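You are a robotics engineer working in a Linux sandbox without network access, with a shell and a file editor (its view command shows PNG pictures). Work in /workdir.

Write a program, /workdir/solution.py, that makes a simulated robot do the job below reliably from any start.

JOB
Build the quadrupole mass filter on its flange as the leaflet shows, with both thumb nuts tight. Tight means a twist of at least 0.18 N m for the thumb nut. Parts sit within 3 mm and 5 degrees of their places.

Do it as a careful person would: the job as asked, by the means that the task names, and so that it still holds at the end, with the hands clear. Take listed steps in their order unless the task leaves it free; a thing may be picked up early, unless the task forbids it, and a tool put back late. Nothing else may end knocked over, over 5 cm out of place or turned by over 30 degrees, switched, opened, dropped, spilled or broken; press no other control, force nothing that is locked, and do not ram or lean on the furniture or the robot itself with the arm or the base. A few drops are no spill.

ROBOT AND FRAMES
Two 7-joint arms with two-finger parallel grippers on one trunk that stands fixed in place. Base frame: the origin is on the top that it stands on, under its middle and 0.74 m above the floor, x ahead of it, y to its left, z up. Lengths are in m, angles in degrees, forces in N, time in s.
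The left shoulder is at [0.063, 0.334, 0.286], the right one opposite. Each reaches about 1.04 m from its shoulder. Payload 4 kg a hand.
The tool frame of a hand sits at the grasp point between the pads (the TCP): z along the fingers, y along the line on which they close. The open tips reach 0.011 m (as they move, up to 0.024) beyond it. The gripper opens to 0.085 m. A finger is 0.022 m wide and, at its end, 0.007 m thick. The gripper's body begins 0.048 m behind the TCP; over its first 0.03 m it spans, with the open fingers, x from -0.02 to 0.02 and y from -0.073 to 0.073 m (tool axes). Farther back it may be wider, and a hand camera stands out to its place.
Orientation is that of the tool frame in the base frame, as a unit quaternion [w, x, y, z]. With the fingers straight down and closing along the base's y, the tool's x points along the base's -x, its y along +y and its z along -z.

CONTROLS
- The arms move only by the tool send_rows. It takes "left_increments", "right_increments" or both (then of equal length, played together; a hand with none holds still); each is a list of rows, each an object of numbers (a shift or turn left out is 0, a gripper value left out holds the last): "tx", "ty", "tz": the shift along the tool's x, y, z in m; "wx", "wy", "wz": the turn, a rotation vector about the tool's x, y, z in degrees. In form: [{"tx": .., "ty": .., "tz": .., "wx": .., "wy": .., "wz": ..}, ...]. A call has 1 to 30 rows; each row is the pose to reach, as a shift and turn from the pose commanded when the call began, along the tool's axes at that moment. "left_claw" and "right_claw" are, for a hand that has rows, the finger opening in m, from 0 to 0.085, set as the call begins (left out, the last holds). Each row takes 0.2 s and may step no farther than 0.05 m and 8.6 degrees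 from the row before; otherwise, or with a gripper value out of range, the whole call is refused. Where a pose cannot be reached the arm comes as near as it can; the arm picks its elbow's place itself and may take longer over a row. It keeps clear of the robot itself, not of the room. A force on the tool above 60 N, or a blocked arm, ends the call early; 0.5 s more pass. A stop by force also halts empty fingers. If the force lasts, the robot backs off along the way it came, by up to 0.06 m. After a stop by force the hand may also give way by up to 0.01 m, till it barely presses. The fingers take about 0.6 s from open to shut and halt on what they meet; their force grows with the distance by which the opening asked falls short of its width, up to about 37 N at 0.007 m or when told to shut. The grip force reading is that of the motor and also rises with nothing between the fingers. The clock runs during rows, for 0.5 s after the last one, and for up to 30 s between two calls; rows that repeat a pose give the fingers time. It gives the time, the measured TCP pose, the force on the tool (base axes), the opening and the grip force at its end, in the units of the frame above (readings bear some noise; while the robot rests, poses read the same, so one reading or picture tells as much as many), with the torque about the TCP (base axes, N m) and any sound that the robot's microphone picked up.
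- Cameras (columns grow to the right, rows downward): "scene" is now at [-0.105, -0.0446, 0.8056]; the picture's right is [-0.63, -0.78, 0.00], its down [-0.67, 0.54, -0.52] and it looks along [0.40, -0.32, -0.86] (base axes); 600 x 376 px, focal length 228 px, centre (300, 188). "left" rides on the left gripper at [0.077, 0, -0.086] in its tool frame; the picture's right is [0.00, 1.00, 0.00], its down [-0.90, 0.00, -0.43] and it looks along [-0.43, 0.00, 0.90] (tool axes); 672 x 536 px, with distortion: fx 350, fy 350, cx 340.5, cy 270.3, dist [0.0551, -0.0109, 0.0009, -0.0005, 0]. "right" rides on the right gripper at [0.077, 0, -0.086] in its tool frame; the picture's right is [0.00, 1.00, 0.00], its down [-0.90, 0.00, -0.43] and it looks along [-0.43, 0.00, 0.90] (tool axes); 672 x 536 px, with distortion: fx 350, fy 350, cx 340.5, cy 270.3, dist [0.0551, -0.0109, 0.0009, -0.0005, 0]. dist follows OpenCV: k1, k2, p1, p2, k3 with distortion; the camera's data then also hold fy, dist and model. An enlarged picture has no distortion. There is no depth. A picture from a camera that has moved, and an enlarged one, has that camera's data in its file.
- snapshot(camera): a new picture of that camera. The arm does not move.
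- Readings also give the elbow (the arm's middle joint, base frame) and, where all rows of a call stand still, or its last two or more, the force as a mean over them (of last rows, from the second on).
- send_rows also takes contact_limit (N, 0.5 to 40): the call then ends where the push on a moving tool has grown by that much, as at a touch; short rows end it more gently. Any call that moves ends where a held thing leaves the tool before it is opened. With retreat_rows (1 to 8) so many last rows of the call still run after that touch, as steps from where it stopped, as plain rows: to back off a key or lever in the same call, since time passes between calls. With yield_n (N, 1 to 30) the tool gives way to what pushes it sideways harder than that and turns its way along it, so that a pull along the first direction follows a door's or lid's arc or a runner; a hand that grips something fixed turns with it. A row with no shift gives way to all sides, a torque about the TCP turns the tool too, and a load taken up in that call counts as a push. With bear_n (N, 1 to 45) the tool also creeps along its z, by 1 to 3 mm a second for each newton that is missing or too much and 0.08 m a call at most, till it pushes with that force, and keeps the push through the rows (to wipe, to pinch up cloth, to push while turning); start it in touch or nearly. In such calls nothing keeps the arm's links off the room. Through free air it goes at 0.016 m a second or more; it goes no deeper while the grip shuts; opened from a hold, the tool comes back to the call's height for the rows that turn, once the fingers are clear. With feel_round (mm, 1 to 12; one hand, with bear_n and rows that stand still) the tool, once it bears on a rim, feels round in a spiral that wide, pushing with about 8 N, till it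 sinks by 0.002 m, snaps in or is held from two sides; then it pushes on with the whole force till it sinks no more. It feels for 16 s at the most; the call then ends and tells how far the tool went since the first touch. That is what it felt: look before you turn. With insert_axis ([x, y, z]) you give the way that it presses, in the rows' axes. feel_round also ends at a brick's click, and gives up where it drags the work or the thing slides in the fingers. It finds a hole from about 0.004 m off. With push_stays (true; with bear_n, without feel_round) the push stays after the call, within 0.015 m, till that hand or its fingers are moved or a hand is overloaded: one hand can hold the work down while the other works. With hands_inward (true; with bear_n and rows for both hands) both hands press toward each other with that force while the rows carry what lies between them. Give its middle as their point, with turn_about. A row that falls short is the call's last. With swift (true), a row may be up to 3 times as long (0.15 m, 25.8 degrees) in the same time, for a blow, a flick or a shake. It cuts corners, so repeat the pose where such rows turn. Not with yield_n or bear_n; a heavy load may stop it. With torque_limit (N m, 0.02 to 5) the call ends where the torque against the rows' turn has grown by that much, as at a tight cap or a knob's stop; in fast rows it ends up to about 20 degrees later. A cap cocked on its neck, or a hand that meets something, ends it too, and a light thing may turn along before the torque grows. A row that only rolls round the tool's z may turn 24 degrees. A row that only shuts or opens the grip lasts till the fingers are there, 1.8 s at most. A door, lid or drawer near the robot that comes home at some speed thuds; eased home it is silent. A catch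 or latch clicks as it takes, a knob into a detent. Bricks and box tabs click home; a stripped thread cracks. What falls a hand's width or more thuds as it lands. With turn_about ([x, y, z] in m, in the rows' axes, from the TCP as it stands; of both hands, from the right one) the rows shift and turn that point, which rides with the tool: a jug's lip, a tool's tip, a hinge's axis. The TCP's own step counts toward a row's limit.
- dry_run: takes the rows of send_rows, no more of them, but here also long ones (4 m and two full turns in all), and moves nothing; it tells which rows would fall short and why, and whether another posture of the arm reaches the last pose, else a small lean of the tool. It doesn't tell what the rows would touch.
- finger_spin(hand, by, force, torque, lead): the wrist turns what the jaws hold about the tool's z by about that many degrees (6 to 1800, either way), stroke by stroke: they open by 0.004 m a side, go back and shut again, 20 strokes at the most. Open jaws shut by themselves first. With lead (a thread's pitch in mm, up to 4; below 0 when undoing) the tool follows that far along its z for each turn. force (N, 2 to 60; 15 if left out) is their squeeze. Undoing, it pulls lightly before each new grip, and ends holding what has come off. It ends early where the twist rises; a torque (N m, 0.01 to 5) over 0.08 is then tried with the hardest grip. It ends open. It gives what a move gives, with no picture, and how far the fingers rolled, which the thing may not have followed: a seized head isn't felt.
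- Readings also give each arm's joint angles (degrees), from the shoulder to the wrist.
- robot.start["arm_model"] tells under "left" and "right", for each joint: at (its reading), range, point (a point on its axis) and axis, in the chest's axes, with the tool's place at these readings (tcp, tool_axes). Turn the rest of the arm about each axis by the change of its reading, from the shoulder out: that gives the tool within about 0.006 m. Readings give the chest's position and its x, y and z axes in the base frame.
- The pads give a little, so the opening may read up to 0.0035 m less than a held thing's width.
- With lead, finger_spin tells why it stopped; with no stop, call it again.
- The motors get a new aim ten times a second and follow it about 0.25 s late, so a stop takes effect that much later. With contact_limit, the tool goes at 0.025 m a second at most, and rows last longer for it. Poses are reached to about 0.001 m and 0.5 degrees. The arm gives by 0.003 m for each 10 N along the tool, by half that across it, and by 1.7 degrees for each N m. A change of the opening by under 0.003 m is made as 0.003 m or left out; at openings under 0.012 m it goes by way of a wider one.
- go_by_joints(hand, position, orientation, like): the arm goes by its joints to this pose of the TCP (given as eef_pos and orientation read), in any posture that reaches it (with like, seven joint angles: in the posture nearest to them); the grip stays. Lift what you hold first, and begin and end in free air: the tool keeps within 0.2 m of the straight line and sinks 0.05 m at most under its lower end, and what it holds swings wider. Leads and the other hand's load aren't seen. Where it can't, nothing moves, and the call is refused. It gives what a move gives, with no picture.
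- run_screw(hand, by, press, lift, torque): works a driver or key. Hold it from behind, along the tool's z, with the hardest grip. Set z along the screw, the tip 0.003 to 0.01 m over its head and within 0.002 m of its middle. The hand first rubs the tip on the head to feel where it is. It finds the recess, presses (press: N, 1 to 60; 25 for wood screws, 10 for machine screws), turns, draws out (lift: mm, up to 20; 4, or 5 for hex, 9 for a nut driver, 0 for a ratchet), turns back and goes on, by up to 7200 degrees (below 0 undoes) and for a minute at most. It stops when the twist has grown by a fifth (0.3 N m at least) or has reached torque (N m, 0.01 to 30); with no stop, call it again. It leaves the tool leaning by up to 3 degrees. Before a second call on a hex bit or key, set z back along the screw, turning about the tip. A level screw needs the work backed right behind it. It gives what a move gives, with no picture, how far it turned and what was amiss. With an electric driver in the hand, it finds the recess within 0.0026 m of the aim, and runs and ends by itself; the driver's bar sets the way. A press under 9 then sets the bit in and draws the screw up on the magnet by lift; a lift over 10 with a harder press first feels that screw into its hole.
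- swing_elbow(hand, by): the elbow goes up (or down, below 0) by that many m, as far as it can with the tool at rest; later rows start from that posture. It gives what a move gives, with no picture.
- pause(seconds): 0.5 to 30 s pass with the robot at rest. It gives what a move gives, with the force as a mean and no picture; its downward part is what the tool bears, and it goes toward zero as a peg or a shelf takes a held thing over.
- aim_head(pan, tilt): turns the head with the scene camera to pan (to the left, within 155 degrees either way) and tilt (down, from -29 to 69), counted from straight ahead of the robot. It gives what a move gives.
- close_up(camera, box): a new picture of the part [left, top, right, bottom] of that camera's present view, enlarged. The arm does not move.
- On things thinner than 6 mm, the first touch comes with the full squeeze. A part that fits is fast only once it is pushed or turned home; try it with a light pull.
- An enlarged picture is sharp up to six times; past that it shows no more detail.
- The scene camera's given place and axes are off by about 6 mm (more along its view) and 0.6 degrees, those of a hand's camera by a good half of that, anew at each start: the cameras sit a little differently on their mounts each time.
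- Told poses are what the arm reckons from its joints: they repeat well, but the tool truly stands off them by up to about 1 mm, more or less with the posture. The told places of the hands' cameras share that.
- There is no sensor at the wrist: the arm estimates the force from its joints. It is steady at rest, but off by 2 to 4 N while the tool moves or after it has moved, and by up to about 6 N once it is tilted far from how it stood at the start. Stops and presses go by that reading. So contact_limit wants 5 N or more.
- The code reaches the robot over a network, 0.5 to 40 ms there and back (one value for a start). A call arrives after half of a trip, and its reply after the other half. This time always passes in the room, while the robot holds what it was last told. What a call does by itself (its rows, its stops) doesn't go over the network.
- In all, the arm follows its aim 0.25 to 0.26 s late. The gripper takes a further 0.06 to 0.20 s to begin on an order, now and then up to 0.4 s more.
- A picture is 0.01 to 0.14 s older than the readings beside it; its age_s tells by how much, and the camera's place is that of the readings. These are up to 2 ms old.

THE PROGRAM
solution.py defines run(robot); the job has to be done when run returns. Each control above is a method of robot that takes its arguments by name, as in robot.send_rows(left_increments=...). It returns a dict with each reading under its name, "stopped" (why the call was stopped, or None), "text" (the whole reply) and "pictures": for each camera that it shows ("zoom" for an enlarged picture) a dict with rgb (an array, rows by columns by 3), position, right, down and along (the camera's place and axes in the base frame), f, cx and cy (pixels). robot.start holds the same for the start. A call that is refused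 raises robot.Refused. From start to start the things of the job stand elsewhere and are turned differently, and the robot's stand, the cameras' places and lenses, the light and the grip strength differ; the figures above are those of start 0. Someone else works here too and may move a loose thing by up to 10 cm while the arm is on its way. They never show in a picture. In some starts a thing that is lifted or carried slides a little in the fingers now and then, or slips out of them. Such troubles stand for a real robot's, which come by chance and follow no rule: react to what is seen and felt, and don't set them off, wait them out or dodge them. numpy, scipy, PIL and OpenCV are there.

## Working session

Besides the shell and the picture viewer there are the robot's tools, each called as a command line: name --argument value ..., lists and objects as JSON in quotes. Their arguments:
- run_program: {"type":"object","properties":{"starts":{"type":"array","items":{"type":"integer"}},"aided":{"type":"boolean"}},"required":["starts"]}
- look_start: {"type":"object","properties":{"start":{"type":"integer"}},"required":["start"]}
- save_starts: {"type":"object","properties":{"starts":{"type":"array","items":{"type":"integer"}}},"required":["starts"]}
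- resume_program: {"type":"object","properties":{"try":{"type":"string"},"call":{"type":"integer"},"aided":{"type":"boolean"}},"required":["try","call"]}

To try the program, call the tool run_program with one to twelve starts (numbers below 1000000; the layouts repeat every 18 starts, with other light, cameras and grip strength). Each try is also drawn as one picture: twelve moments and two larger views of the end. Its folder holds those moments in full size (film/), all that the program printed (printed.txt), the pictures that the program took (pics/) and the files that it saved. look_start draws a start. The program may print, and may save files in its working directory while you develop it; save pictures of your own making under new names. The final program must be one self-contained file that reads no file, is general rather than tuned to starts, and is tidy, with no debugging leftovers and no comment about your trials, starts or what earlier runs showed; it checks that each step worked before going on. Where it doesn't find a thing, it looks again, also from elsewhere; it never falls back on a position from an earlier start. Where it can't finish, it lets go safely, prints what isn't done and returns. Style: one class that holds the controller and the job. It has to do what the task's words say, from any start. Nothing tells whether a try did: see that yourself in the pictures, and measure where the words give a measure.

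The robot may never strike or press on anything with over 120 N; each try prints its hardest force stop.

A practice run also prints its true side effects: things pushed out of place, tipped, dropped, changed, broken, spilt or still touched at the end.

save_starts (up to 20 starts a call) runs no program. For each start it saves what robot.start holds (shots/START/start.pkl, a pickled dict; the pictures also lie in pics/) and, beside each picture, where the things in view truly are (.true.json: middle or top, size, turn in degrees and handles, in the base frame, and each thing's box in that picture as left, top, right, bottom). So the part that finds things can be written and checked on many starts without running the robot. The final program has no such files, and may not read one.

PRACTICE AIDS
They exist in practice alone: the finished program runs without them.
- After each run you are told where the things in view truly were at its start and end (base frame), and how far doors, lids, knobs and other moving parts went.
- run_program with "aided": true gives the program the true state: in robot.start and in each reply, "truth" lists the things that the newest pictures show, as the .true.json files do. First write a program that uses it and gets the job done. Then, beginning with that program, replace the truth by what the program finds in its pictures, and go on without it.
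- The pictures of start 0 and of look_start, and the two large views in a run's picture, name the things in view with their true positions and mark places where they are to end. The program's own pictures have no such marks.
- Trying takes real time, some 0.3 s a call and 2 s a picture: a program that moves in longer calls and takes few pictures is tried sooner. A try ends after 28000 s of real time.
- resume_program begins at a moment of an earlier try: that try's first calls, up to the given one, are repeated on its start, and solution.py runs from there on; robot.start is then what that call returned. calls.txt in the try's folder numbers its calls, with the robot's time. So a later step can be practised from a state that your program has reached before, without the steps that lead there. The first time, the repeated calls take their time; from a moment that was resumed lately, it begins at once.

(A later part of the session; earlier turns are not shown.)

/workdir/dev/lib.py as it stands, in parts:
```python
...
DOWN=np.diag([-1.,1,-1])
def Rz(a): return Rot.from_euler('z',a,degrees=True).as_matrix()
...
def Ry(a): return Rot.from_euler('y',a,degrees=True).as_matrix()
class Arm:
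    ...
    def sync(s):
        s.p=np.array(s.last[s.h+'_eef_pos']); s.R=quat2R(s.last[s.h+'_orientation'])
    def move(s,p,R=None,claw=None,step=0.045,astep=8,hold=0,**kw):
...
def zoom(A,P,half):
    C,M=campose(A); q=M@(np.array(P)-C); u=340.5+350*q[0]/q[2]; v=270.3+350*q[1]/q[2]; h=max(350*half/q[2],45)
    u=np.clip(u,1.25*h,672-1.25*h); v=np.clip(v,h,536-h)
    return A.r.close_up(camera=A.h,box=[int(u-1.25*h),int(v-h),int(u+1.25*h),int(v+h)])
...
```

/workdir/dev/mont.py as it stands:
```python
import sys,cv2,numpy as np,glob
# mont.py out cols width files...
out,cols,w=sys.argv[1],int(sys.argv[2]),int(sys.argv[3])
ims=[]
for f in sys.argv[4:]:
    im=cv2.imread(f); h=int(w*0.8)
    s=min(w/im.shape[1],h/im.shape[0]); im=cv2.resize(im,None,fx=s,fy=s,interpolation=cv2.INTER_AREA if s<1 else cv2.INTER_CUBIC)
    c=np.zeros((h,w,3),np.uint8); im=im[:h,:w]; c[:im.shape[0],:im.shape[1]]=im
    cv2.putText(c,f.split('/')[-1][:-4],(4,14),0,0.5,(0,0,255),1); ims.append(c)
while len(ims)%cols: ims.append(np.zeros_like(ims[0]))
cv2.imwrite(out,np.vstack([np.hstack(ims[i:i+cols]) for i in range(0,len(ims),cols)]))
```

```bash
cd /workdir
cat > dev/lib2.py <<'EOF'
def tip(w): return 0.0105+np.sqrt(0.05715**2-(w/2-0.0052)**2)-0.0433
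def sh(X,tag):
    l=X.last;h=X.h; print(tag,l['time'],'pos',np.round(np.array(l[h+'_eef_pos'])*1e3,1),l[h+'_orientation'],'F',l[h+'_ft_force'],'T',l[h+'_wrist_torque'],'w',l[h+'_gripper_width'],l[h+'_gripper_force'],l['stopped'] or '',{k:v for k,v in l.items() if not k.startswith(('left','right','chest','head','stop','truth','pict','t'))})
def mv(X,*a,**k):
    X.sync(); return X.move(*a,**k)
def fine(X,p,R):
    mv(X,np.array(p)+[0,0,0.004],R,hold=1); mv(X,p,R,hold=1)
def wiggle(X,n,r=0.001,yaw=0.0,bear=5):
    rows=[dict(tx=r*np.cos(i*1.3),ty=r*np.sin(i*1.3),wz=yaw*np.sin(i*0.8)) for i in range(n-1)]+[dict(tx=0.0)]
    X.last=X.r.send_rows(**{X.h+'_increments':rows},bear_n=bear); X.sync()
EOF
cat dev/lib.py dev/lib2.py > solution.py; cat >> solution.py <<'EOF'
def run(robot):
    A=Arm(robot); L=Arm(robot,'left'); log=[]
    T=robot.start['truth']
    def get(n): return [t for t in T if t['name']==n]
    def Z(X,tag,P,half):
        X.sync(); r=zoom(X,P,half); log.append((tag,X.h,{k:v for k,v in X.last.items() if k!='truth'},r['pictures']['zoom']))
    F=np.array([0.38,-0.19,0])
    def pick(X,t,w,depth,yaw,top=None):
        top=t['foot_top_z'][1] if top is None else top
        R=Rz(yaw)@DOWN; p=np.r_[t['centre'][:2],top-depth+tip(w)]
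        mv(X,np.r_[p[:2],0.19],R,claw=w+0.012); mv(X,p+[0,0,0.03],R); fine(X,p,R); X.move(X.p,claw=0,hold=5); sh(X,'grip '+t['name'])
        X.move(X.p+[0,0,0.04],step=0.008); X.move(np.r_[p[:2],0.2]); X.move(np.r_[0.5 if X is A else 0.25,-0.19,0.28])
    def place(X,O,xy,yaw,w,depth,h,entry,seat,floor=0,plate=0):
        R=Rz(yaw)@DOWN; off=tip(w)+h-depth
        mv(X,np.r_[xy,0.28],R); mv(X,np.r_[xy,entry+off+0.02],R); fine(X,np.r_[xy,entry+off+0.003],R); sh(X,' hover')
        Z(X,'in1',X.p+[0,0,-0.02-h/2],0.045 if w>0.03 else 0.02+h/4)
        X.move(X.p-[0,0,0.009],step=0.0015,contact_limit=6); sh(X,' entry')
        if entry>0.15:
            X.move(X.p-[0,0,0.019],step=0.0015,contact_limit=6); sh(X,' step')
            for k in range(3):
                if X.last[X.h+'_eef_pos'][2]-off<0.132 or seat>0.13 and k: break
                wiggle(X,8,yaw=0.7*plate); sh(X,' wiggle')
        z=max(seat+off+0.003,floor)
        if X.p[2]>z: X.move(np.r_[X.p[:2],z],step=0.004,contact_limit=8); sh(X,' slide')
        if not X.last['stopped'] and z>floor:
            X.move(X.p-[0,0,0.007],step=0.001,contact_limit=6); sh(X,' seat %.4f'%(seat+off))
        Z(O,'side2',[0.38,-0.19,0.12],0.13)
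        X.move(X.p,claw=w+0.008,hold=4); sh(X,' open')
        X.move(np.r_[X.p[:2],0.25],step=0.02)
    L.move(L.p+[0,0,0.05]); L.move([0.4,0.0,0.35])
    def parkA(): mv(A,[0.38,-0.55,0.3],Rz(90)@DOWN); mv(A,[0.38,-0.52,0.2],Rz(90)@Ry(-50)@DOWN)
    def parkL(): mv(L,[0.3,0.1,0.35],DOWN); mv(L,[0.3,0.1,0.25],Rz(-75)@Ry(-40)@DOWN)
    parkA(); mv(L,[0.2,-0.15,0.25],DOWN,claw=0.05)
    t=get('entrance lens')[0]; t['centre'][1]+=0.001; pick(L,t,0.04,0.007,t['yaw']); place(L,A,F[:2],0,0.04,0.007,0.003,0.153,0.024,plate=1)
    t=get('white pole collar')[0]; pick(L,t,0.04,0.011,t['yaw']); place(L,A,F[:2],0,0.04,0.011,0.016,0.153,0.027,plate=1)
    parkL(); mv(A,[0.45,-0.4,0.3],Rz(180)@DOWN)
    for t,s in zip(get('long sleeve'),(-1,1)):
        pick(A,t,0.014,0.014,180 if s<0 else 180); place(A,L,F[:2]+[s*0.034,0],180,0.014,0.014,0.064,0.153,0.043)
    pickle.dump(log,open('log.pkl','wb'))
EOF
```

```text
(no output)
```

run_program --starts '[16]' --aided true

```text
start 16: the program ran to its end; ended at 143 s after 87 calls; force stops 0; side effects: none; picture: runs/010_start16/film.png
truly, at the start (base frame, m): entrance lens middle [0.045, -0.209, 0.018], turned 4.0 degrees; white pole collar middle [0.165, -0.2, 0.024], turned 4.0 degrees; pink pole collar middle [0.159, -0.125, 0.022], turned 4.0 degrees; exit lens middle [0.039, -0.134, 0.02], turned 4.0 degrees; pole rod middle [0.584, -0.137, 0.058], turned 1.0 degrees; pole rod middle [0.628, -0.137, 0.058], turned 1.0 degrees; pole rod middle [0.672, -0.136, 0.058], turned 1.0 degrees; pole rod middle [0.716, -0.135, 0.058], turned 1.0 degrees; long sleeve middle [0.585, -0.193, 0.04], turned 1.0 degrees; short spacer middle [0.655, -0.251, 0.016], turned 149.0 degrees; long sleeve middle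 [0.717, -0.191, 0.04], turned 1.0 degrees; short spacer middle [0.691, -0.221, 0.016], turned -64.0 degrees; thumb nut middle [0.629, -0.193, 0.016], turned 13.0 degrees; thumb nut middle [0.606, -0.248, 0.016], turned -35.0 degrees; quadrupole leaflet middle [0.665, 0.054, 0.133], turned -15.0 degrees; pole board middle [0.651, -0.192, 0.019], turned 1.0 degrees
truly, at the end (base frame, m): entrance lens middle [0.045, -0.225, 0.018], turned 6.0 degrees; white pole collar middle [0.38, -0.19, 0.032], turned 0.0 degrees; pink pole collar middle [0.159, -0.125, 0.022], turned 4.0 degrees; exit lens middle [0.039, -0.134, 0.02], turned 4.0 degrees; pole rod middle [0.584, -0.137, 0.058], turned 1.0 degrees; pole rod middle [0.628, -0.137, 0.058], turned 1.0 degrees; pole rod middle [0.672, -0.136, 0.058], turned 1.0 degrees; pole rod middle [0.716, -0.135, 0.058], turned 1.0 degrees; long sleeve middle [0.346, -0.19, 0.072], turned 0.0 degrees; short spacer middle [0.655, -0.251, 0.016], turned 149.0 degrees; long sleeve middle [0.414, -0.19, 0.072], turned 1.0 degrees; short spacer middle [0.691, -0.221, 0.016], turned -64.0 degrees; thumb nut middle [0.629, -0.193, 0.016], turned 13.0 degrees; thumb nut middle [0.606, -0.248, 0.016], turned -35.0 degrees; blue lab t-shirt middle [0.267, 0.042, 0.044], its own corners (two of the hem, then the upper outer ends) [[0.276, -0.052, 0.004], [0.248, 0.052, 0.002], [0.396, -0.039, 0.012], [0.208, -0.027, 0.001]], the middle of its top edge [0.3, 0.152, 0.004], 12% lying open; quadrupole flange middle [0.38, -0.19, 0.077], turned 0.0 degrees
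 67.3 pos [ 380.2 -190.4   70. ] [0.0, 0.002, 1.0, 0.002] F [-0.8, 0.4, -1.5] T [0.02, -0.24, 0.03] w 0.04 38.7 stopped in row 22 (left hand): the force on the tool changed by as much as was asked; the commanded pose now lies on the row's line, as far along as the tool got {}
 open 69.0 pos [ 380.3 -190.4   70. ] [0.0, 0.002, 1.0, 0.002] F [-0.5, -0.3, 0.2] T [0.09, -0.22, 0.02] w 0.0475 0.0  {}
grip long sleeve 87.8 pos [ 584.3 -193.4   82.4] [-0.001, 1.0, -0.001, 0.001] F [0.8, -0.9, 0.5] T [-0.04, 0.15, 0.19] w 0.0131 39.1  {}
 hover 95.7 pos [ 346.1 -190.8  229.8] [-0.001, 1.0, -0.001, -0.002] F [0.6, -1.2, 0.9] T [0.04, 0.24, 0.12] w 0.0131 38.6  {}
 entry 97.6 pos [ 345.8 -190.   221.2] [-0.001, 1.0, -0.001, -0.002] F [1.7, -0.7, 1.0] T [0.08, 0.32, 0.13] w 0.0131 39.3  {}
 step 100.8 pos [ 345.7 -190.2  201.7] [-0.001, 1.0, -0.001, -0.002] F [1.1, 0.4, 1.4] T [-0.09, 0.18, 0.25] w 0.0131 39.0  {}
 slide 105.5 pos [ 345.7 -190.4  120.9] [-0.001, 1.0, -0.001, -0.002] F [-2.8, 0.4, 1.4] T [0.1, 0.04, 0.21] w 0.0131 39.1  {}
STOP stopped in row 5 (right hand): the force on the tool changed by as much as was asked; the commanded pose now lies on the row's line, as far along as the tool got
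 seat 0.1173 107.1 pos [ 345.6 -190.4  118.7] [-0.001, 1.0, -0.001, -0.001] F [-0.2, -0.2, 1.5] T [-0.02, 0.12, 0.2] w 0.0131 38.5 stopped in row 5 (right hand): the force on the tool changed by as much as was asked; the commanded pose now lies on the row's line, as far along as the tool got {}
 open 108.8 pos [ 346.6 -191.   118.6] [-0.001, 1.0, -0.001, -0.001] F [0.7, 0.3, 0.3] T [-0.22, 0.21, 0.12] w 0.0223 0.1  {}
grip long sleeve 118.2 pos [ 717.  -190.8   81.9] [0.001, 1.0, 0.0, 0.0] F [1.0, 0.1, 2.0] T [-0.17, 0.17, 0.21] w 0.0131 38.4  {}
 hover 127.6 pos [ 414.6 -190.   230.7] [0.001, 1.0, 0.0, 0.001] F [0.9, -1.4, 1.2] T [0.05, 0.09, 0.25] w 0.0131 38.4  {}
 entry 129.5 pos [ 414.7 -189.7  221.5] [0.001, 1.0, 0.0, 0.0] F [0.6, 1.5, 0.5] T [-0.39, 0.19, 0.27] w 0.0131 38.7  {}
 step 132.6 pos [ 414.1 -189.8  202.8] [0.001, 1.0, 0.0, 0.001] F [0.8, -1.1, 0.3] T [0.15, 0.15, 0.28] w 0.0131 38.7  {}
 slide 137.3 pos [ 414.3 -189.9  120.3] [0.002, 1.0, 0.0, 0.0] F [1.2, 0.5, 0.4] T [-0.16, 0.22, 0.3] w 0.0131 39.1  {}
 seat 0.1173 139.5 pos [ 414.2 -189.8  114. ] [0.001, 1.0, 0.0, 0.001] F [-0.5, 0.4, 2.7] T [-0.07, 0.05, 0.31] w 0.0131 38.4  {}
 open 141.2 pos [ 414.3 -189.9  112.8] [0.001, 1.0, 0.0, 0.001] F [0.1, 0.0, 0.9] T [-0.02, 0.1, 0.34] w 0.0223 0.1  {}
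```

```bash
cd /workdir; cat > dev/dump.sh <<'EOF'
#!/bin/bash
# dump log.pkl pictures of a run into view/g*.png
rm -f /workdir/view/g*; python3 -c "
import pickle,cv2
log=pickle.load(open('$1/log.pkl','rb'))
for i,(t,h,l,p) in enumerate(log): cv2.imwrite(f'/workdir/view/g{i:02d}_{t}.png',p['rgb'][...,::-1])"
EOF
chmod +x dev/dump.sh; R=$(ls -d runs/* | tail -1); grep -v STOP $R/printed.txt | cut -c1-200; dev/dump.sh $R; python3 dev/mont.py view/a.png 4 440 view/g*
```

```text
grip entrance lens 17.3 pos [  45.3 -207.9   35.2] [-0.002, -0.034, 0.999, 0.002] F [0.3, 1.3, 1.0] T [-0.06, -0.03, -0.09] w 0.04 38.4  {}
 hover 26.7 pos [ 380.1 -189.7  174. ] [0.002, -0.002, 1.0, 0.0] F [1.0, -0.9, -0.4] T [0.23, 0.06, 0.11] w 0.0 31.4  {}
 entry 28.7 pos [ 379.4 -190.2  165.3] [0.002, -0.002, 1.0, 0.0] F [-0.6, 1.0, 0.8] T [0.06, -0.16, 0.15] w 0.0 31.8  {}
 step 31.8 pos [ 379.5 -190.2  145.6] [0.002, -0.002, 1.0, 0.0] F [-1.1, 0.1, 0.4] T [0.1, -0.24, 0.1] w 0.0 31.0  {}
 slide 36.8 pos [ 379.5 -190.9   69.6] [0.003, 0.0, 1.0, -0.004] F [-0.9, 0.3, 0.7] T [0.02, -0.23, -0.07] w 0.0 31.6 stopped in row 23 (left hand): the force on the tool changed by as much as was ask
 open 38.8 pos [ 379.6 -190.4   69.9] [-0.002, 0.001, 1.0, -0.002] F [1.0, 1.3, -0.8] T [-0.2, 0.01, -0.06] w 0.0484 0.0  {}
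grip white pole collar 47.7 pos [ 164.5 -200.2   43.1] [0.002, -0.035, 0.999, -0.002] F [-0.2, 1.0, -0.4] T [-0.07, -0.13, 0.0] w 0.04 38.9  {}
 hover 55.4 pos [ 380.5 -190.   182.8] [-0.001, 0.001, 1.0, 0.0] F [1.1, -0.3, -2.8] T [0.07, 0.19, 0.07] w 0.04 39.2  {}
 entry 57.4 pos [ 380.2 -190.7  173.5] [-0.001, 0.001, 1.0, 0.0] F [-0.2, -0.4, -2.4] T [0.12, -0.05, 0.1] w 0.04 38.4  {}
 step 60.3 pos [ 380.3 -190.5  161.5] [-0.001, 0.001, 1.0, 0.0] F [-0.5, 0.3, -2.4] T [-0.03, -0.11, -0.02] w 0.04 38.8 stopped in row 12 (left hand): the force on the tool changed by as much as was a
 wiggle 62.5 pos [ 380.4 -190.1  142.6] [-0.001, 0.002, 1.0, 0.002] F [-0.4, -0.4, -1.9] T [0.07, -0.11, 0.06] w 0.04 38.9  {}
 slide 67.3 pos [ 380.2 -190.4   70. ] [0.0, 0.002, 1.0, 0.002] F [-0.8, 0.4, -1.5] T [0.02, -0.24, 0.03] w 0.04 38.7 stopped in row 22 (left hand): the force on the tool changed by as much as was ask
 open 69.0 pos [ 380.3 -190.4   70. ] [0.0, 0.002, 1.0, 0.002] F [-0.5, -0.3, 0.2] T [0.09, -0.22, 0.02] w 0.0475 0.0  {}
grip long sleeve 87.8 pos [ 584.3 -193.4   82.4] [-0.001, 1.0, -0.001, 0.001] F [0.8, -0.9, 0.5] T [-0.04, 0.15, 0.19] w 0.0131 39.1  {}
 hover 95.7 pos [ 346.1 -190.8  229.8] [-0.001, 1.0, -0.001, -0.002] F [0.6, -1.2, 0.9] T [0.04, 0.24, 0.12] w 0.0131 38.6  {}
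 entry 97.6 pos [ 345.8 -190.   221.2] [-0.001, 1.0, -0.001, -0.002] F [1.7, -0.7, 1.0] T [0.08, 0.32, 0.13] w 0.0131 39.3  {}
 step 100.8 pos [ 345.7 -190.2  201.7] [-0.001, 1.0, -0.001, -0.002] F [1.1, 0.4, 1.4] T [-0.09, 0.18, 0.25] w 0.0131 39.0  {}
 slide 105.5 pos [ 345.7 -190.4  120.9] [-0.001, 1.0, -0.001, -0.002] F [-2.8, 0.4, 1.4] T [0.1, 0.04, 0.21] w 0.0131 39.1  {}
 seat 0.1173 107.1 pos [ 345.6 -190.4  118.7] [-0.001, 1.0, -0.001, -0.001] F [-0.2, -0.2, 1.5] T [-0.02, 0.12, 0.2] w 0.0131 38.5 stopped in row 5 (right hand): the force on the tool changed by as mu
 open 108.8 pos [ 346.6 -191.   118.6] [-0.001, 1.0, -0.001, -0.001] F [0.7, 0.3, 0.3] T [-0.22, 0.21, 0.12] w 0.0223 0.1  {}
grip long sleeve 118.2 pos [ 717.  -190.8   81.9] [0.001, 1.0, 0.0, 0.0] F [1.0, 0.1, 2.0] T [-0.17, 0.17, 0.21] w 0.0131 38.4  {}
 hover 127.6 pos [ 414.6 -190.   230.7] [0.001, 1.0, 0.0, 0.001] F [0.9, -1.4, 1.2] T [0.05, 0.09, 0.25] w 0.0131 38.4  {}
 entry 129.5 pos [ 414.7 -189.7  221.5] [0.001, 1.0, 0.0, 0.0] F [0.6, 1.5, 0.5] T [-0.39, 0.19, 0.27] w 0.0131 38.7  {}
 step 132.6 pos [ 414.1 -189.8  202.8] [0.001, 1.0, 0.0, 0.001] F [0.8, -1.1, 0.3] T [0.15, 0.15, 0.28] w 0.0131 38.7  {}
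 slide 137.3 pos [ 414.3 -189.9  120.3] [0.002, 1.0, 0.0, 0.0] F [1.2, 0.5, 0.4] T [-0.16, 0.22, 0.3] w 0.0131 39.1  {}
 seat 0.1173 139.5 pos [ 414.2 -189.8  114. ] [0.001, 1.0, 0.0, 0.001] F [-0.5, 0.4, 2.7] T [-0.07, 0.05, 0.31] w 0.0131 38.4  {}
 open 141.2 pos [ 414.3 -189.9  112.8] [0.001, 1.0, 0.0, 0.001] F [0.1, 0.0, 0.9] T [-0.02, 0.1, 0.34] w 0.0223 0.1  {}
```

View /workdir/view/a.png

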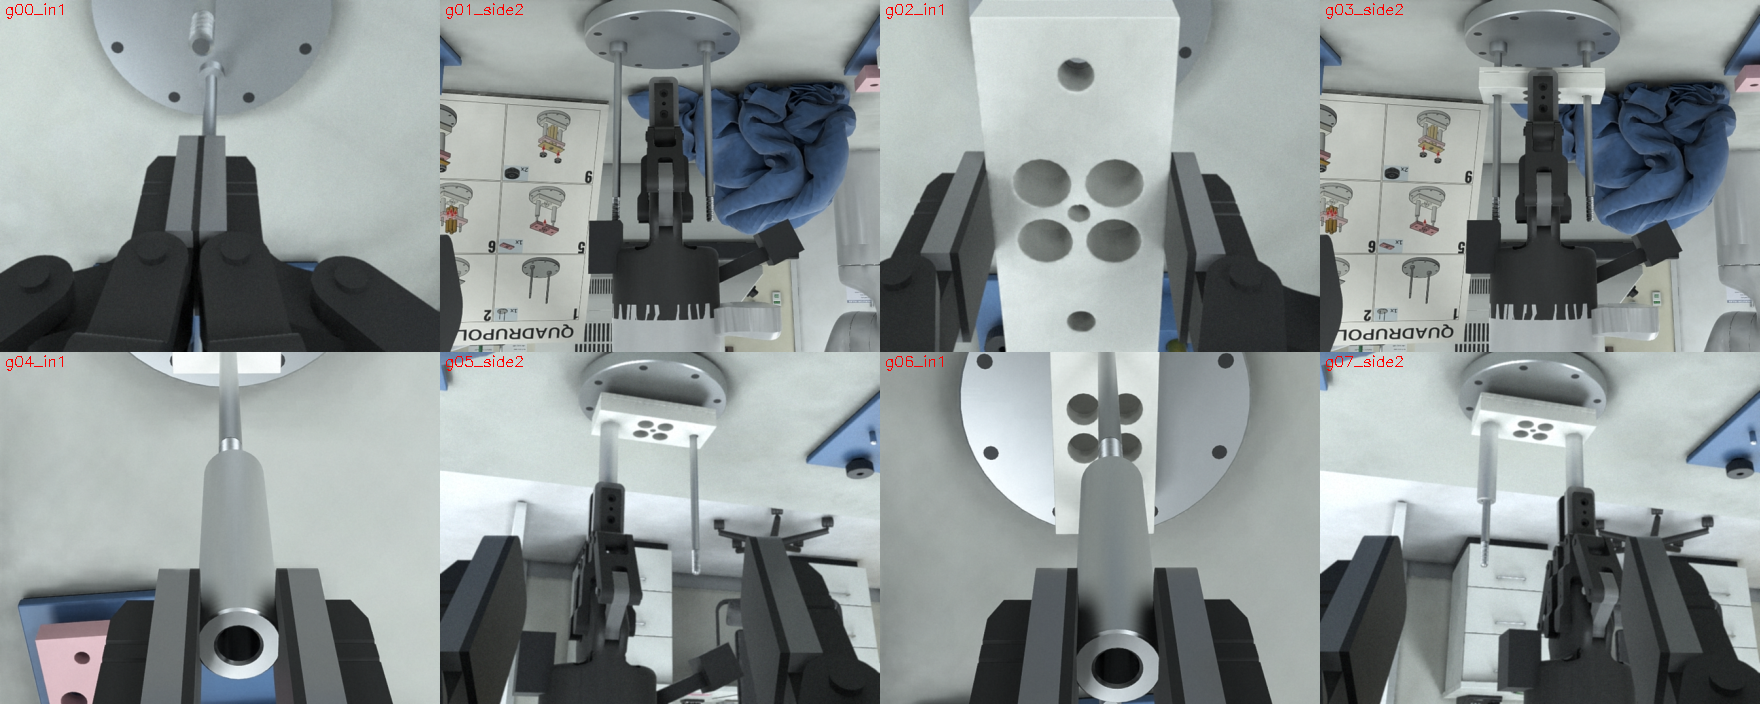

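```bash
cd /workdir; ls; echo ----; cat dev/lib.py; echo ----; cat dev/lib2.py; echo ----; ls runs dev
```

```text
dev
pics
runs
shots
solution.py
start0
view
----
import numpy as np, cv2, pickle, time
from scipy.spatial.transform import Rotation as Rot
def quat2R(q): return Rot.from_quat([q[1],q[2],q[3],q[0]]).as_matrix()
def R2quat(R):
    q=Rot.from_matrix(R).as_quat(); return [float(q[3]),float(q[0]),float(q[1]),float(q[2])]
DOWN=np.diag([-1.,1,-1])
def Rz(a): return Rot.from_euler('z',a,degrees=True).as_matrix()
def Rx(a): return Rot.from_euler('x',a,degrees=True).as_matrix()
def Ry(a): return Rot.from_euler('y',a,degrees=True).as_matrix()
class Arm:
    def __init__(s,robot,hand='right'):
        s.r=robot; s.h=hand; s.last=robot.start; s.sync(); s.n=0
    def sync(s):
        s.p=np.array(s.last[s.h+'_eef_pos']); s.R=quat2R(s.last[s.h+'_orientation'])
    def move(s,p,R=None,claw=None,step=0.045,astep=8,hold=0,**kw):
        p=np.array(p,float); R=s.R if R is None else R
        while True:
            d=s.R.T@(p-s.p); w=Rot.from_matrix(s.R.T@R).as_rotvec(degrees=True)
            n=max(1,int(np.ceil(max(np.linalg.norm(d)/step,np.linalg.norm(w)/astep))))
            m=min(n,30-hold)
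            rows=[dict(zip(['tx','ty','tz','wx','wy','wz'],map(float,np.r_[d,w]*(i/n)))) for i in range(1,m+1)]
            rows+= [rows[-1]]*hold
            a={s.h+'_increments':rows}
            if claw is not None: a[s.h+'_claw']=claw
            s.last=s.r.send_rows(**a,**kw)
            s.p=s.p+s.R@d*(m/n); s.R=s.R@Rot.from_rotvec(w*m/n,degrees=True).as_matrix()
            if s.last['stopped']: print('STOP',s.last['stopped']); s.sync(); return s.last
            if m==n: return s.last
    def show(s,tag=''):
        l=s.last;h=s.h
        print(tag,'t',l['time'],'cmd',np.round(s.p,4),'pos',l[h+'_eef_pos'],'q',l[h+'_orientation'],'F',l[h+'_ft_force'],'T',l[h+'_wrist_torque'],'w',l[h+'_gripper_width'],l[h+'_gripper_force'],'J',l[h+'_joint angles'])
CAM=np.array([0.077,0,-0.086]); ALONG=np.array([-0.43,0,0.903])
def campose(A):
    R=A.R; C=A.p+R@CAM
    M=np.array([R@[0,1,0],R@[-0.903,0,-0.43],R@ALONG]); return C,M
def zoom(A,P,half):
    C,M=campose(A); q=M@(np.array(P)-C); u=340.5+350*q[0]/q[2]; v=270.3+350*q[1]/q[2]; h=max(350*half/q[2],45)
    u=np.clip(u,1.25*h,672-1.25*h); v=np.clip(v,h,536-h)
    return A.r.close_up(camera=A.h,box=[int(u-1.25*h),int(v-h),int(u+1.25*h),int(v+h)])
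def lookat(A,P,R,dist,off=0):
    d=R@Ry(off)@ALONG
    A.move(np.array(P)-d*dist-R@CAM,R,hold=2)
----
def tip(w): return 0.0105+np.sqrt(0.05715**2-(w/2-0.0052)**2)-0.0433
def sh(X,tag):
    l=X.last;h=X.h; print(tag,l['time'],'pos',np.round(np.array(l[h+'_eef_pos'])*1e3,1),l[h+'_orientation'],'F',l[h+'_ft_force'],'T',l[h+'_wrist_torque'],'w',l[h+'_gripper_width'],l[h+'_gripper_force'],l['stopped'] or '',{k:v for k,v in l.items() if not k.startswith(('left','right','chest','head','stop','truth','pict','t'))})
def mv(X,*a,**k):
    X.sync(); return X.move(*a,**k)
def fine(X,p,R):
    mv(X,np.array(p)+[0,0,0.004],R,hold=1); mv(X,p,R,hold=1)
def wiggle(X,n,r=0.001,yaw=0.0,bear=5):
    rows=[dict(tx=r*np.cos(i*1.3),ty=r*np.sin(i*1.3),wz=yaw*np.sin(i*0.8)) for i in range(n-1)]+[dict(tx=0.0)]
    X.last=X.r.send_rows(**{X.h+'_increments':rows},bear_n=bear); X.sync()
----
dev:
cal1.py
dump.sh
geo1.py
he_left.npy
he_right.npy
lib.py
lib2.py
mont.py

runs:
002_start14
003_start0
004_start0
005_start13
006_start4
007_start4
008_start16
009_start16
010_start16
```

```bash
cd /workdir; cat solution.py | tail -120; echo ----; cat runs/010_start16/printed.txt | cut -c1-260 | head -80
```

```text
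import numpy as np, cv2, pickle, time
from scipy.spatial.transform import Rotation as Rot
def quat2R(q): return Rot.from_quat([q[1],q[2],q[3],q[0]]).as_matrix()
def R2quat(R):
    q=Rot.from_matrix(R).as_quat(); return [float(q[3]),float(q[0]),float(q[1]),float(q[2])]
DOWN=np.diag([-1.,1,-1])
def Rz(a): return Rot.from_euler('z',a,degrees=True).as_matrix()
def Rx(a): return Rot.from_euler('x',a,degrees=True).as_matrix()
def Ry(a): return Rot.from_euler('y',a,degrees=True).as_matrix()
class Arm:
    def __init__(s,robot,hand='right'):
        s.r=robot; s.h=hand; s.last=robot.start; s.sync(); s.n=0
    def sync(s):
        s.p=np.array(s.last[s.h+'_eef_pos']); s.R=quat2R(s.last[s.h+'_orientation'])
    def move(s,p,R=None,claw=None,step=0.045,astep=8,hold=0,**kw):
        p=np.array(p,float); R=s.R if R is None else R
        while True:
            d=s.R.T@(p-s.p); w=Rot.from_matrix(s.R.T@R).as_rotvec(degrees=True)
            n=max(1,int(np.ceil(max(np.linalg.norm(d)/step,np.linalg.norm(w)/astep))))
            m=min(n,30-hold)
            rows=[dict(zip(['tx','ty','tz','wx','wy','wz'],map(float,np.r_[d,w]*(i/n)))) for i in range(1,m+1)]
            rows+= [rows[-1]]*hold
            a={s.h+'_increments':rows}
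            if claw is not None: a[s.h+'_claw']=claw
            s.last=s.r.send_rows(**a,**kw)
            s.p=s.p+s.R@d*(m/n); s.R=s.R@Rot.from_rotvec(w*m/n,degrees=True).as_matrix()
            if s.last['stopped']: print('STOP',s.last['stopped']); s.sync(); return s.last
            if m==n: return s.last
    def show(s,tag=''):
        l=s.last;h=s.h
        print(tag,'t',l['time'],'cmd',np.round(s.p,4),'pos',l[h+'_eef_pos'],'q',l[h+'_orientation'],'F',l[h+'_ft_force'],'T',l[h+'_wrist_torque'],'w',l[h+'_gripper_width'],l[h+'_gripper_force'],'J',l[h+'_joint angles'])
CAM=np.array([0.077,0,-0.086]); ALONG=np.array([-0.43,0,0.903])
def campose(A):
    R=A.R; C=A.p+R@CAM
    M=np.array([R@[0,1,0],R@[-0.903,0,-0.43],R@ALONG]); return C,M
def zoom(A,P,half):
    C,M=campose(A); q=M@(np.array(P)-C); u=340.5+350*q[0]/q[2]; v=270.3+350*q[1]/q[2]; h=max(350*half/q[2],45)
    u=np.clip(u,1.25*h,672-1.25*h); v=np.clip(v,h,536-h)
    return A.r.close_up(camera=A.h,box=[int(u-1.25*h),int(v-h),int(u+1.25*h),int(v+h)])
def lookat(A,P,R,dist,off=0):
    d=R@Ry(off)@ALONG
    A.move(np.array(P)-d*dist-R@CAM,R,hold=2)
def tip(w): return 0.0105+np.sqrt(0.05715**2-(w/2-0.0052)**2)-0.0433
def sh(X,tag):
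    l=X.last;h=X.h; print(tag,l['time'],'pos',np.round(np.array(l[h+'_eef_pos'])*1e3,1),l[h+'_orientation'],'F',l[h+'_ft_force'],'T',l[h+'_wrist_torque'],'w',l[h+'_gripper_width'],l[h+'_gripper_force'],l['stopped'] or '',{k:v for k,v in l.items() if not k.startswith(('left','right','chest','head','stop','truth','pict','t'))})
def mv(X,*a,**k):
    X.sync(); return X.move(*a,**k)
def fine(X,p,R):
    mv(X,np.array(p)+[0,0,0.004],R,hold=1); mv(X,p,R,hold=1)
def wiggle(X,n,r=0.001,yaw=0.0,bear=5):
    rows=[dict(tx=r*np.cos(i*1.3),ty=r*np.sin(i*1.3),wz=yaw*np.sin(i*0.8)) for i in range(n-1)]+[dict(tx=0.0)]
    X.last=X.r.send_rows(**{X.h+'_increments':rows},bear_n=bear); X.sync()
def run(robot):
    A=Arm(robot); L=Arm(robot,'left'); log=[]
    T=robot.start['truth']
    def get(n): return [t for t in T if t['name']==n]
    def Z(X,tag,P,half):
        X.sync(); r=zoom(X,P,half); log.append((tag,X.h,{k:v for k,v in X.last.items() if k!='truth'},r['pictures']['zoom']))
    F=np.array([0.38,-0.19,0])
    def pick(X,t,w,depth,yaw,top=None):
        top=t['foot_top_z'][1] if top is None else top
        R=Rz(yaw)@DOWN; p=np.r_[t['centre'][:2],top-depth+tip(w)]
        mv(X,np.r_[p[:2],0.19],R,claw=w+0.012); mv(X,p+[0,0,0.03],R); fine(X,p,R); X.move(X.p,claw=0,hold=5); sh(X,'grip '+t['name'])
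        X.move(X.p+[0,0,0.04],step=0.008); X.move(np.r_[p[:2],0.2]); X.move(np.r_[0.5 if X is A else 0.25,-0.19,0.28])
    def place(X,O,xy,yaw,w,depth,h,entry,seat,floor=0,plate=0):
        R=Rz(yaw)@DOWN; off=tip(w)+h-depth
        mv(X,np.r_[xy,0.28],R); mv(X,np.r_[xy,entry+off+0.02],R); fine(X,np.r_[xy,entry+off+0.003],R); sh(X,' hover')
        Z(X,'in1',X.p+[0,0,-0.02-h/2],0.045 if w>0.03 else 0.02+h/4)
        X.move(X.p-[0,0,0.009],step=0.0015,contact_limit=6); sh(X,' entry')
        if entry>0.15:
            X.move(X.p-[0,0,0.019],step=0.0015,contact_limit=6); sh(X,' step')
            for k in range(3):
                if X.last[X.h+'_eef_pos'][2]-off<0.132 or seat>0.13 and k: break
                wiggle(X,8,yaw=0.7*plate); sh(X,' wiggle')
        z=max(seat+off+0.003,floor)
        if X.p[2]>z: X.move(np.r_[X.p[:2],z],step=0.004,contact_limit=8); sh(X,' slide')
        if not X.last['stopped'] and z>floor:
            X.move(X.p-[0,0,0.007],step=0.001,contact_limit=6); sh(X,' seat %.4f'%(seat+off))
        Z(O,'side2',[0.38,-0.19,0.12],0.13)
        X.move(X.p,claw=w+0.008,hold=4); sh(X,' open')
        X.move(np.r_[X.p[:2],0.25],step=0.02)
    L.move(L.p+[0,0,0.05]); L.move([0.4,0.0,0.35])
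    def parkA(): mv(A,[0.38,-0.55,0.3],Rz(90)@DOWN); mv(A,[0.38,-0.52,0.2],Rz(90)@Ry(-50)@DOWN)
    def parkL(): mv(L,[0.3,0.1,0.35],DOWN); mv(L,[0.3,0.1,0.25],Rz(-75)@Ry(-40)@DOWN)
    parkA(); mv(L,[0.2,-0.15,0.25],DOWN,claw=0.05)
    t=get('entrance lens')[0]; t['centre'][1]+=0.001; pick(L,t,0.04,0.007,t['yaw']); place(L,A,F[:2],0,0.04,0.007,0.003,0.153,0.024,plate=1)
    t=get('white pole collar')[0]; pick(L,t,0.04,0.011,t['yaw']); place(L,A,F[:2],0,0.04,0.011,0.016,0.153,0.027,plate=1)
    parkL(); mv(A,[0.45,-0.4,0.3],Rz(180)@DOWN)
    for t,s in zip(get('long sleeve'),(-1,1)):
        pick(A,t,0.014,0.014,180 if s<0 else 180); place(A,L,F[:2]+[s*0.034,0],180,0.014,0.014,0.064,0.153,0.043)
    pickle.dump(log,open('log.pkl','wb'))
----
grip entrance lens 17.3 pos [  45.3 -207.9   35.2] [-0.002, -0.034, 0.999, 0.002] F [0.3, 1.3, 1.0] T [-0.06, -0.03, -0.09] w 0.04 38.4  {}
STOP stopped in row 3 (left hand): the held thing left the tool; the commanded pose is now the measured one
 hover 26.7 pos [ 380.1 -189.7  174. ] [0.002, -0.002, 1.0, 0.0] F [1.0, -0.9, -0.4] T [0.23, 0.06, 0.11] w 0.0 31.4  {}
 entry 28.7 pos [ 379.4 -190.2  165.3] [0.002, -0.002, 1.0, 0.0] F [-0.6, 1.0, 0.8] T [0.06, -0.16, 0.15] w 0.0 31.8  {}
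 step 31.8 pos [ 379.5 -190.2  145.6] [0.002, -0.002, 1.0, 0.0] F [-1.1, 0.1, 0.4] T [0.1, -0.24, 0.1] w 0.0 31.0  {}
STOP stopped in row 23 (left hand): the force on the tool changed by as much as was asked; the commanded pose now lies on the row's line, as far along as the tool got
 slide 36.8 pos [ 379.5 -190.9   69.6] [0.003, 0.0, 1.0, -0.004] F [-0.9, 0.3, 0.7] T [0.02, -0.23, -0.07] w 0.0 31.6 stopped in row 23 (left hand): the force on the tool changed by as much as was asked; the commanded pose now lies on the row's line, as far al
 open 38.8 pos [ 379.6 -190.4   69.9] [-0.002, 0.001, 1.0, -0.002] F [1.0, 1.3, -0.8] T [-0.2, 0.01, -0.06] w 0.0484 0.0  {}
grip white pole collar 47.7 pos [ 164.5 -200.2   43.1] [0.002, -0.035, 0.999, -0.002] F [-0.2, 1.0, -0.4] T [-0.07, -0.13, 0.0] w 0.04 38.9  {}
 hover 55.4 pos [ 380.5 -190.   182.8] [-0.001, 0.001, 1.0, 0.0] F [1.1, -0.3, -2.8] T [0.07, 0.19, 0.07] w 0.04 39.2  {}
 entry 57.4 pos [ 380.2 -190.7  173.5] [-0.001, 0.001, 1.0, 0.0] F [-0.2, -0.4, -2.4] T [0.12, -0.05, 0.1] w 0.04 38.4  {}
STOP stopped in row 12 (left hand): the force on the tool changed by as much as was asked; the commanded pose now lies on the row's line, as far along as the tool got
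 step 60.3 pos [ 380.3 -190.5  161.5] [-0.001, 0.001, 1.0, 0.0] F [-0.5, 0.3, -2.4] T [-0.03, -0.11, -0.02] w 0.04 38.8 stopped in row 12 (left hand): the force on the tool changed by as much as was asked; the commanded pose now lies on the row's line, as far 
 wiggle 62.5 pos [ 380.4 -190.1  142.6] [-0.001, 0.002, 1.0, 0.002] F [-0.4, -0.4, -1.9] T [0.07, -0.11, 0.06] w 0.04 38.9  {}
STOP stopped in row 22 (left hand): the force on the tool changed by as much as was asked; the commanded pose now lies on the row's line, as far along as the tool got
 slide 67.3 pos [ 380.2 -190.4   70. ] [0.0, 0.002, 1.0, 0.002] F [-0.8, 0.4, -1.5] T [0.02, -0.24, 0.03] w 0.04 38.7 stopped in row 22 (left hand): the force on the tool changed by as much as was asked; the commanded pose now lies on the row's line, as far al
 open 69.0 pos [ 380.3 -190.4   70. ] [0.0, 0.002, 1.0, 0.002] F [-0.5, -0.3, 0.2] T [0.09, -0.22, 0.02] w 0.0475 0.0  {}
grip long sleeve 87.8 pos [ 584.3 -193.4   82.4] [-0.001, 1.0, -0.001, 0.001] F [0.8, -0.9, 0.5] T [-0.04, 0.15, 0.19] w 0.0131 39.1  {}
 hover 95.7 pos [ 346.1 -190.8  229.8] [-0.001, 1.0, -0.001, -0.002] F [0.6, -1.2, 0.9] T [0.04, 0.24, 0.12] w 0.0131 38.6  {}
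 entry 97.6 pos [ 345.8 -190.   221.2] [-0.001, 1.0, -0.001, -0.002] F [1.7, -0.7, 1.0] T [0.08, 0.32, 0.13] w 0.0131 39.3  {}
 step 100.8 pos [ 345.7 -190.2  201.7] [-0.001, 1.0, -0.001, -0.002] F [1.1, 0.4, 1.4] T [-0.09, 0.18, 0.25] w 0.0131 39.0  {}
 slide 105.5 pos [ 345.7 -190.4  120.9] [-0.001, 1.0, -0.001, -0.002] F [-2.8, 0.4, 1.4] T [0.1, 0.04, 0.21] w 0.0131 39.1  {}
STOP stopped in row 5 (right hand): the force on the tool changed by as much as was asked; the commanded pose now lies on the row's line, as far along as the tool got
 seat 0.1173 107.1 pos [ 345.6 -190.4  118.7] [-0.001, 1.0, -0.001, -0.001] F [-0.2, -0.2, 1.5] T [-0.02, 0.12, 0.2] w 0.0131 38.5 stopped in row 5 (right hand): the force on the tool changed by as much as was asked; the commanded pose now lies on the row's li
 open 108.8 pos [ 346.6 -191.   118.6] [-0.001, 1.0, -0.001, -0.001] F [0.7, 0.3, 0.3] T [-0.22, 0.21, 0.12] w 0.0223 0.1  {}
grip long sleeve 118.2 pos [ 717.  -190.8   81.9] [0.001, 1.0, 0.0, 0.0] F [1.0, 0.1, 2.0] T [-0.17, 0.17, 0.21] w 0.0131 38.4  {}
 hover 127.6 pos [ 414.6 -190.   230.7] [0.001, 1.0, 0.0, 0.001] F [0.9, -1.4, 1.2] T [0.05, 0.09, 0.25] w 0.0131 38.4  {}
 entry 129.5 pos [ 414.7 -189.7  221.5] [0.001, 1.0, 0.0, 0.0] F [0.6, 1.5, 0.5] T [-0.39, 0.19, 0.27] w 0.0131 38.7  {}
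 step 132.6 pos [ 414.1 -189.8  202.8] [0.001, 1.0, 0.0, 0.001] F [0.8, -1.1, 0.3] T [0.15, 0.15, 0.28] w 0.0131 38.7  {}
 slide 137.3 pos [ 414.3 -189.9  120.3] [0.002, 1.0, 0.0, 0.0] F [1.2, 0.5, 0.4] T [-0.16, 0.22, 0.3] w 0.0131 39.1  {}
 seat 0.1173 139.5 pos [ 414.2 -189.8  114. ] [0.001, 1.0, 0.0, 0.001] F [-0.5, 0.4, 2.7] T [-0.07, 0.05, 0.31] w 0.0131 38.4  {}
 open 141.2 pos [ 414.3 -189.9  112.8] [0.001, 1.0, 0.0, 0.001] F [0.1, 0.0, 0.9] T [-0.02, 0.1, 0.34] w 0.0223 0.1  {}
```

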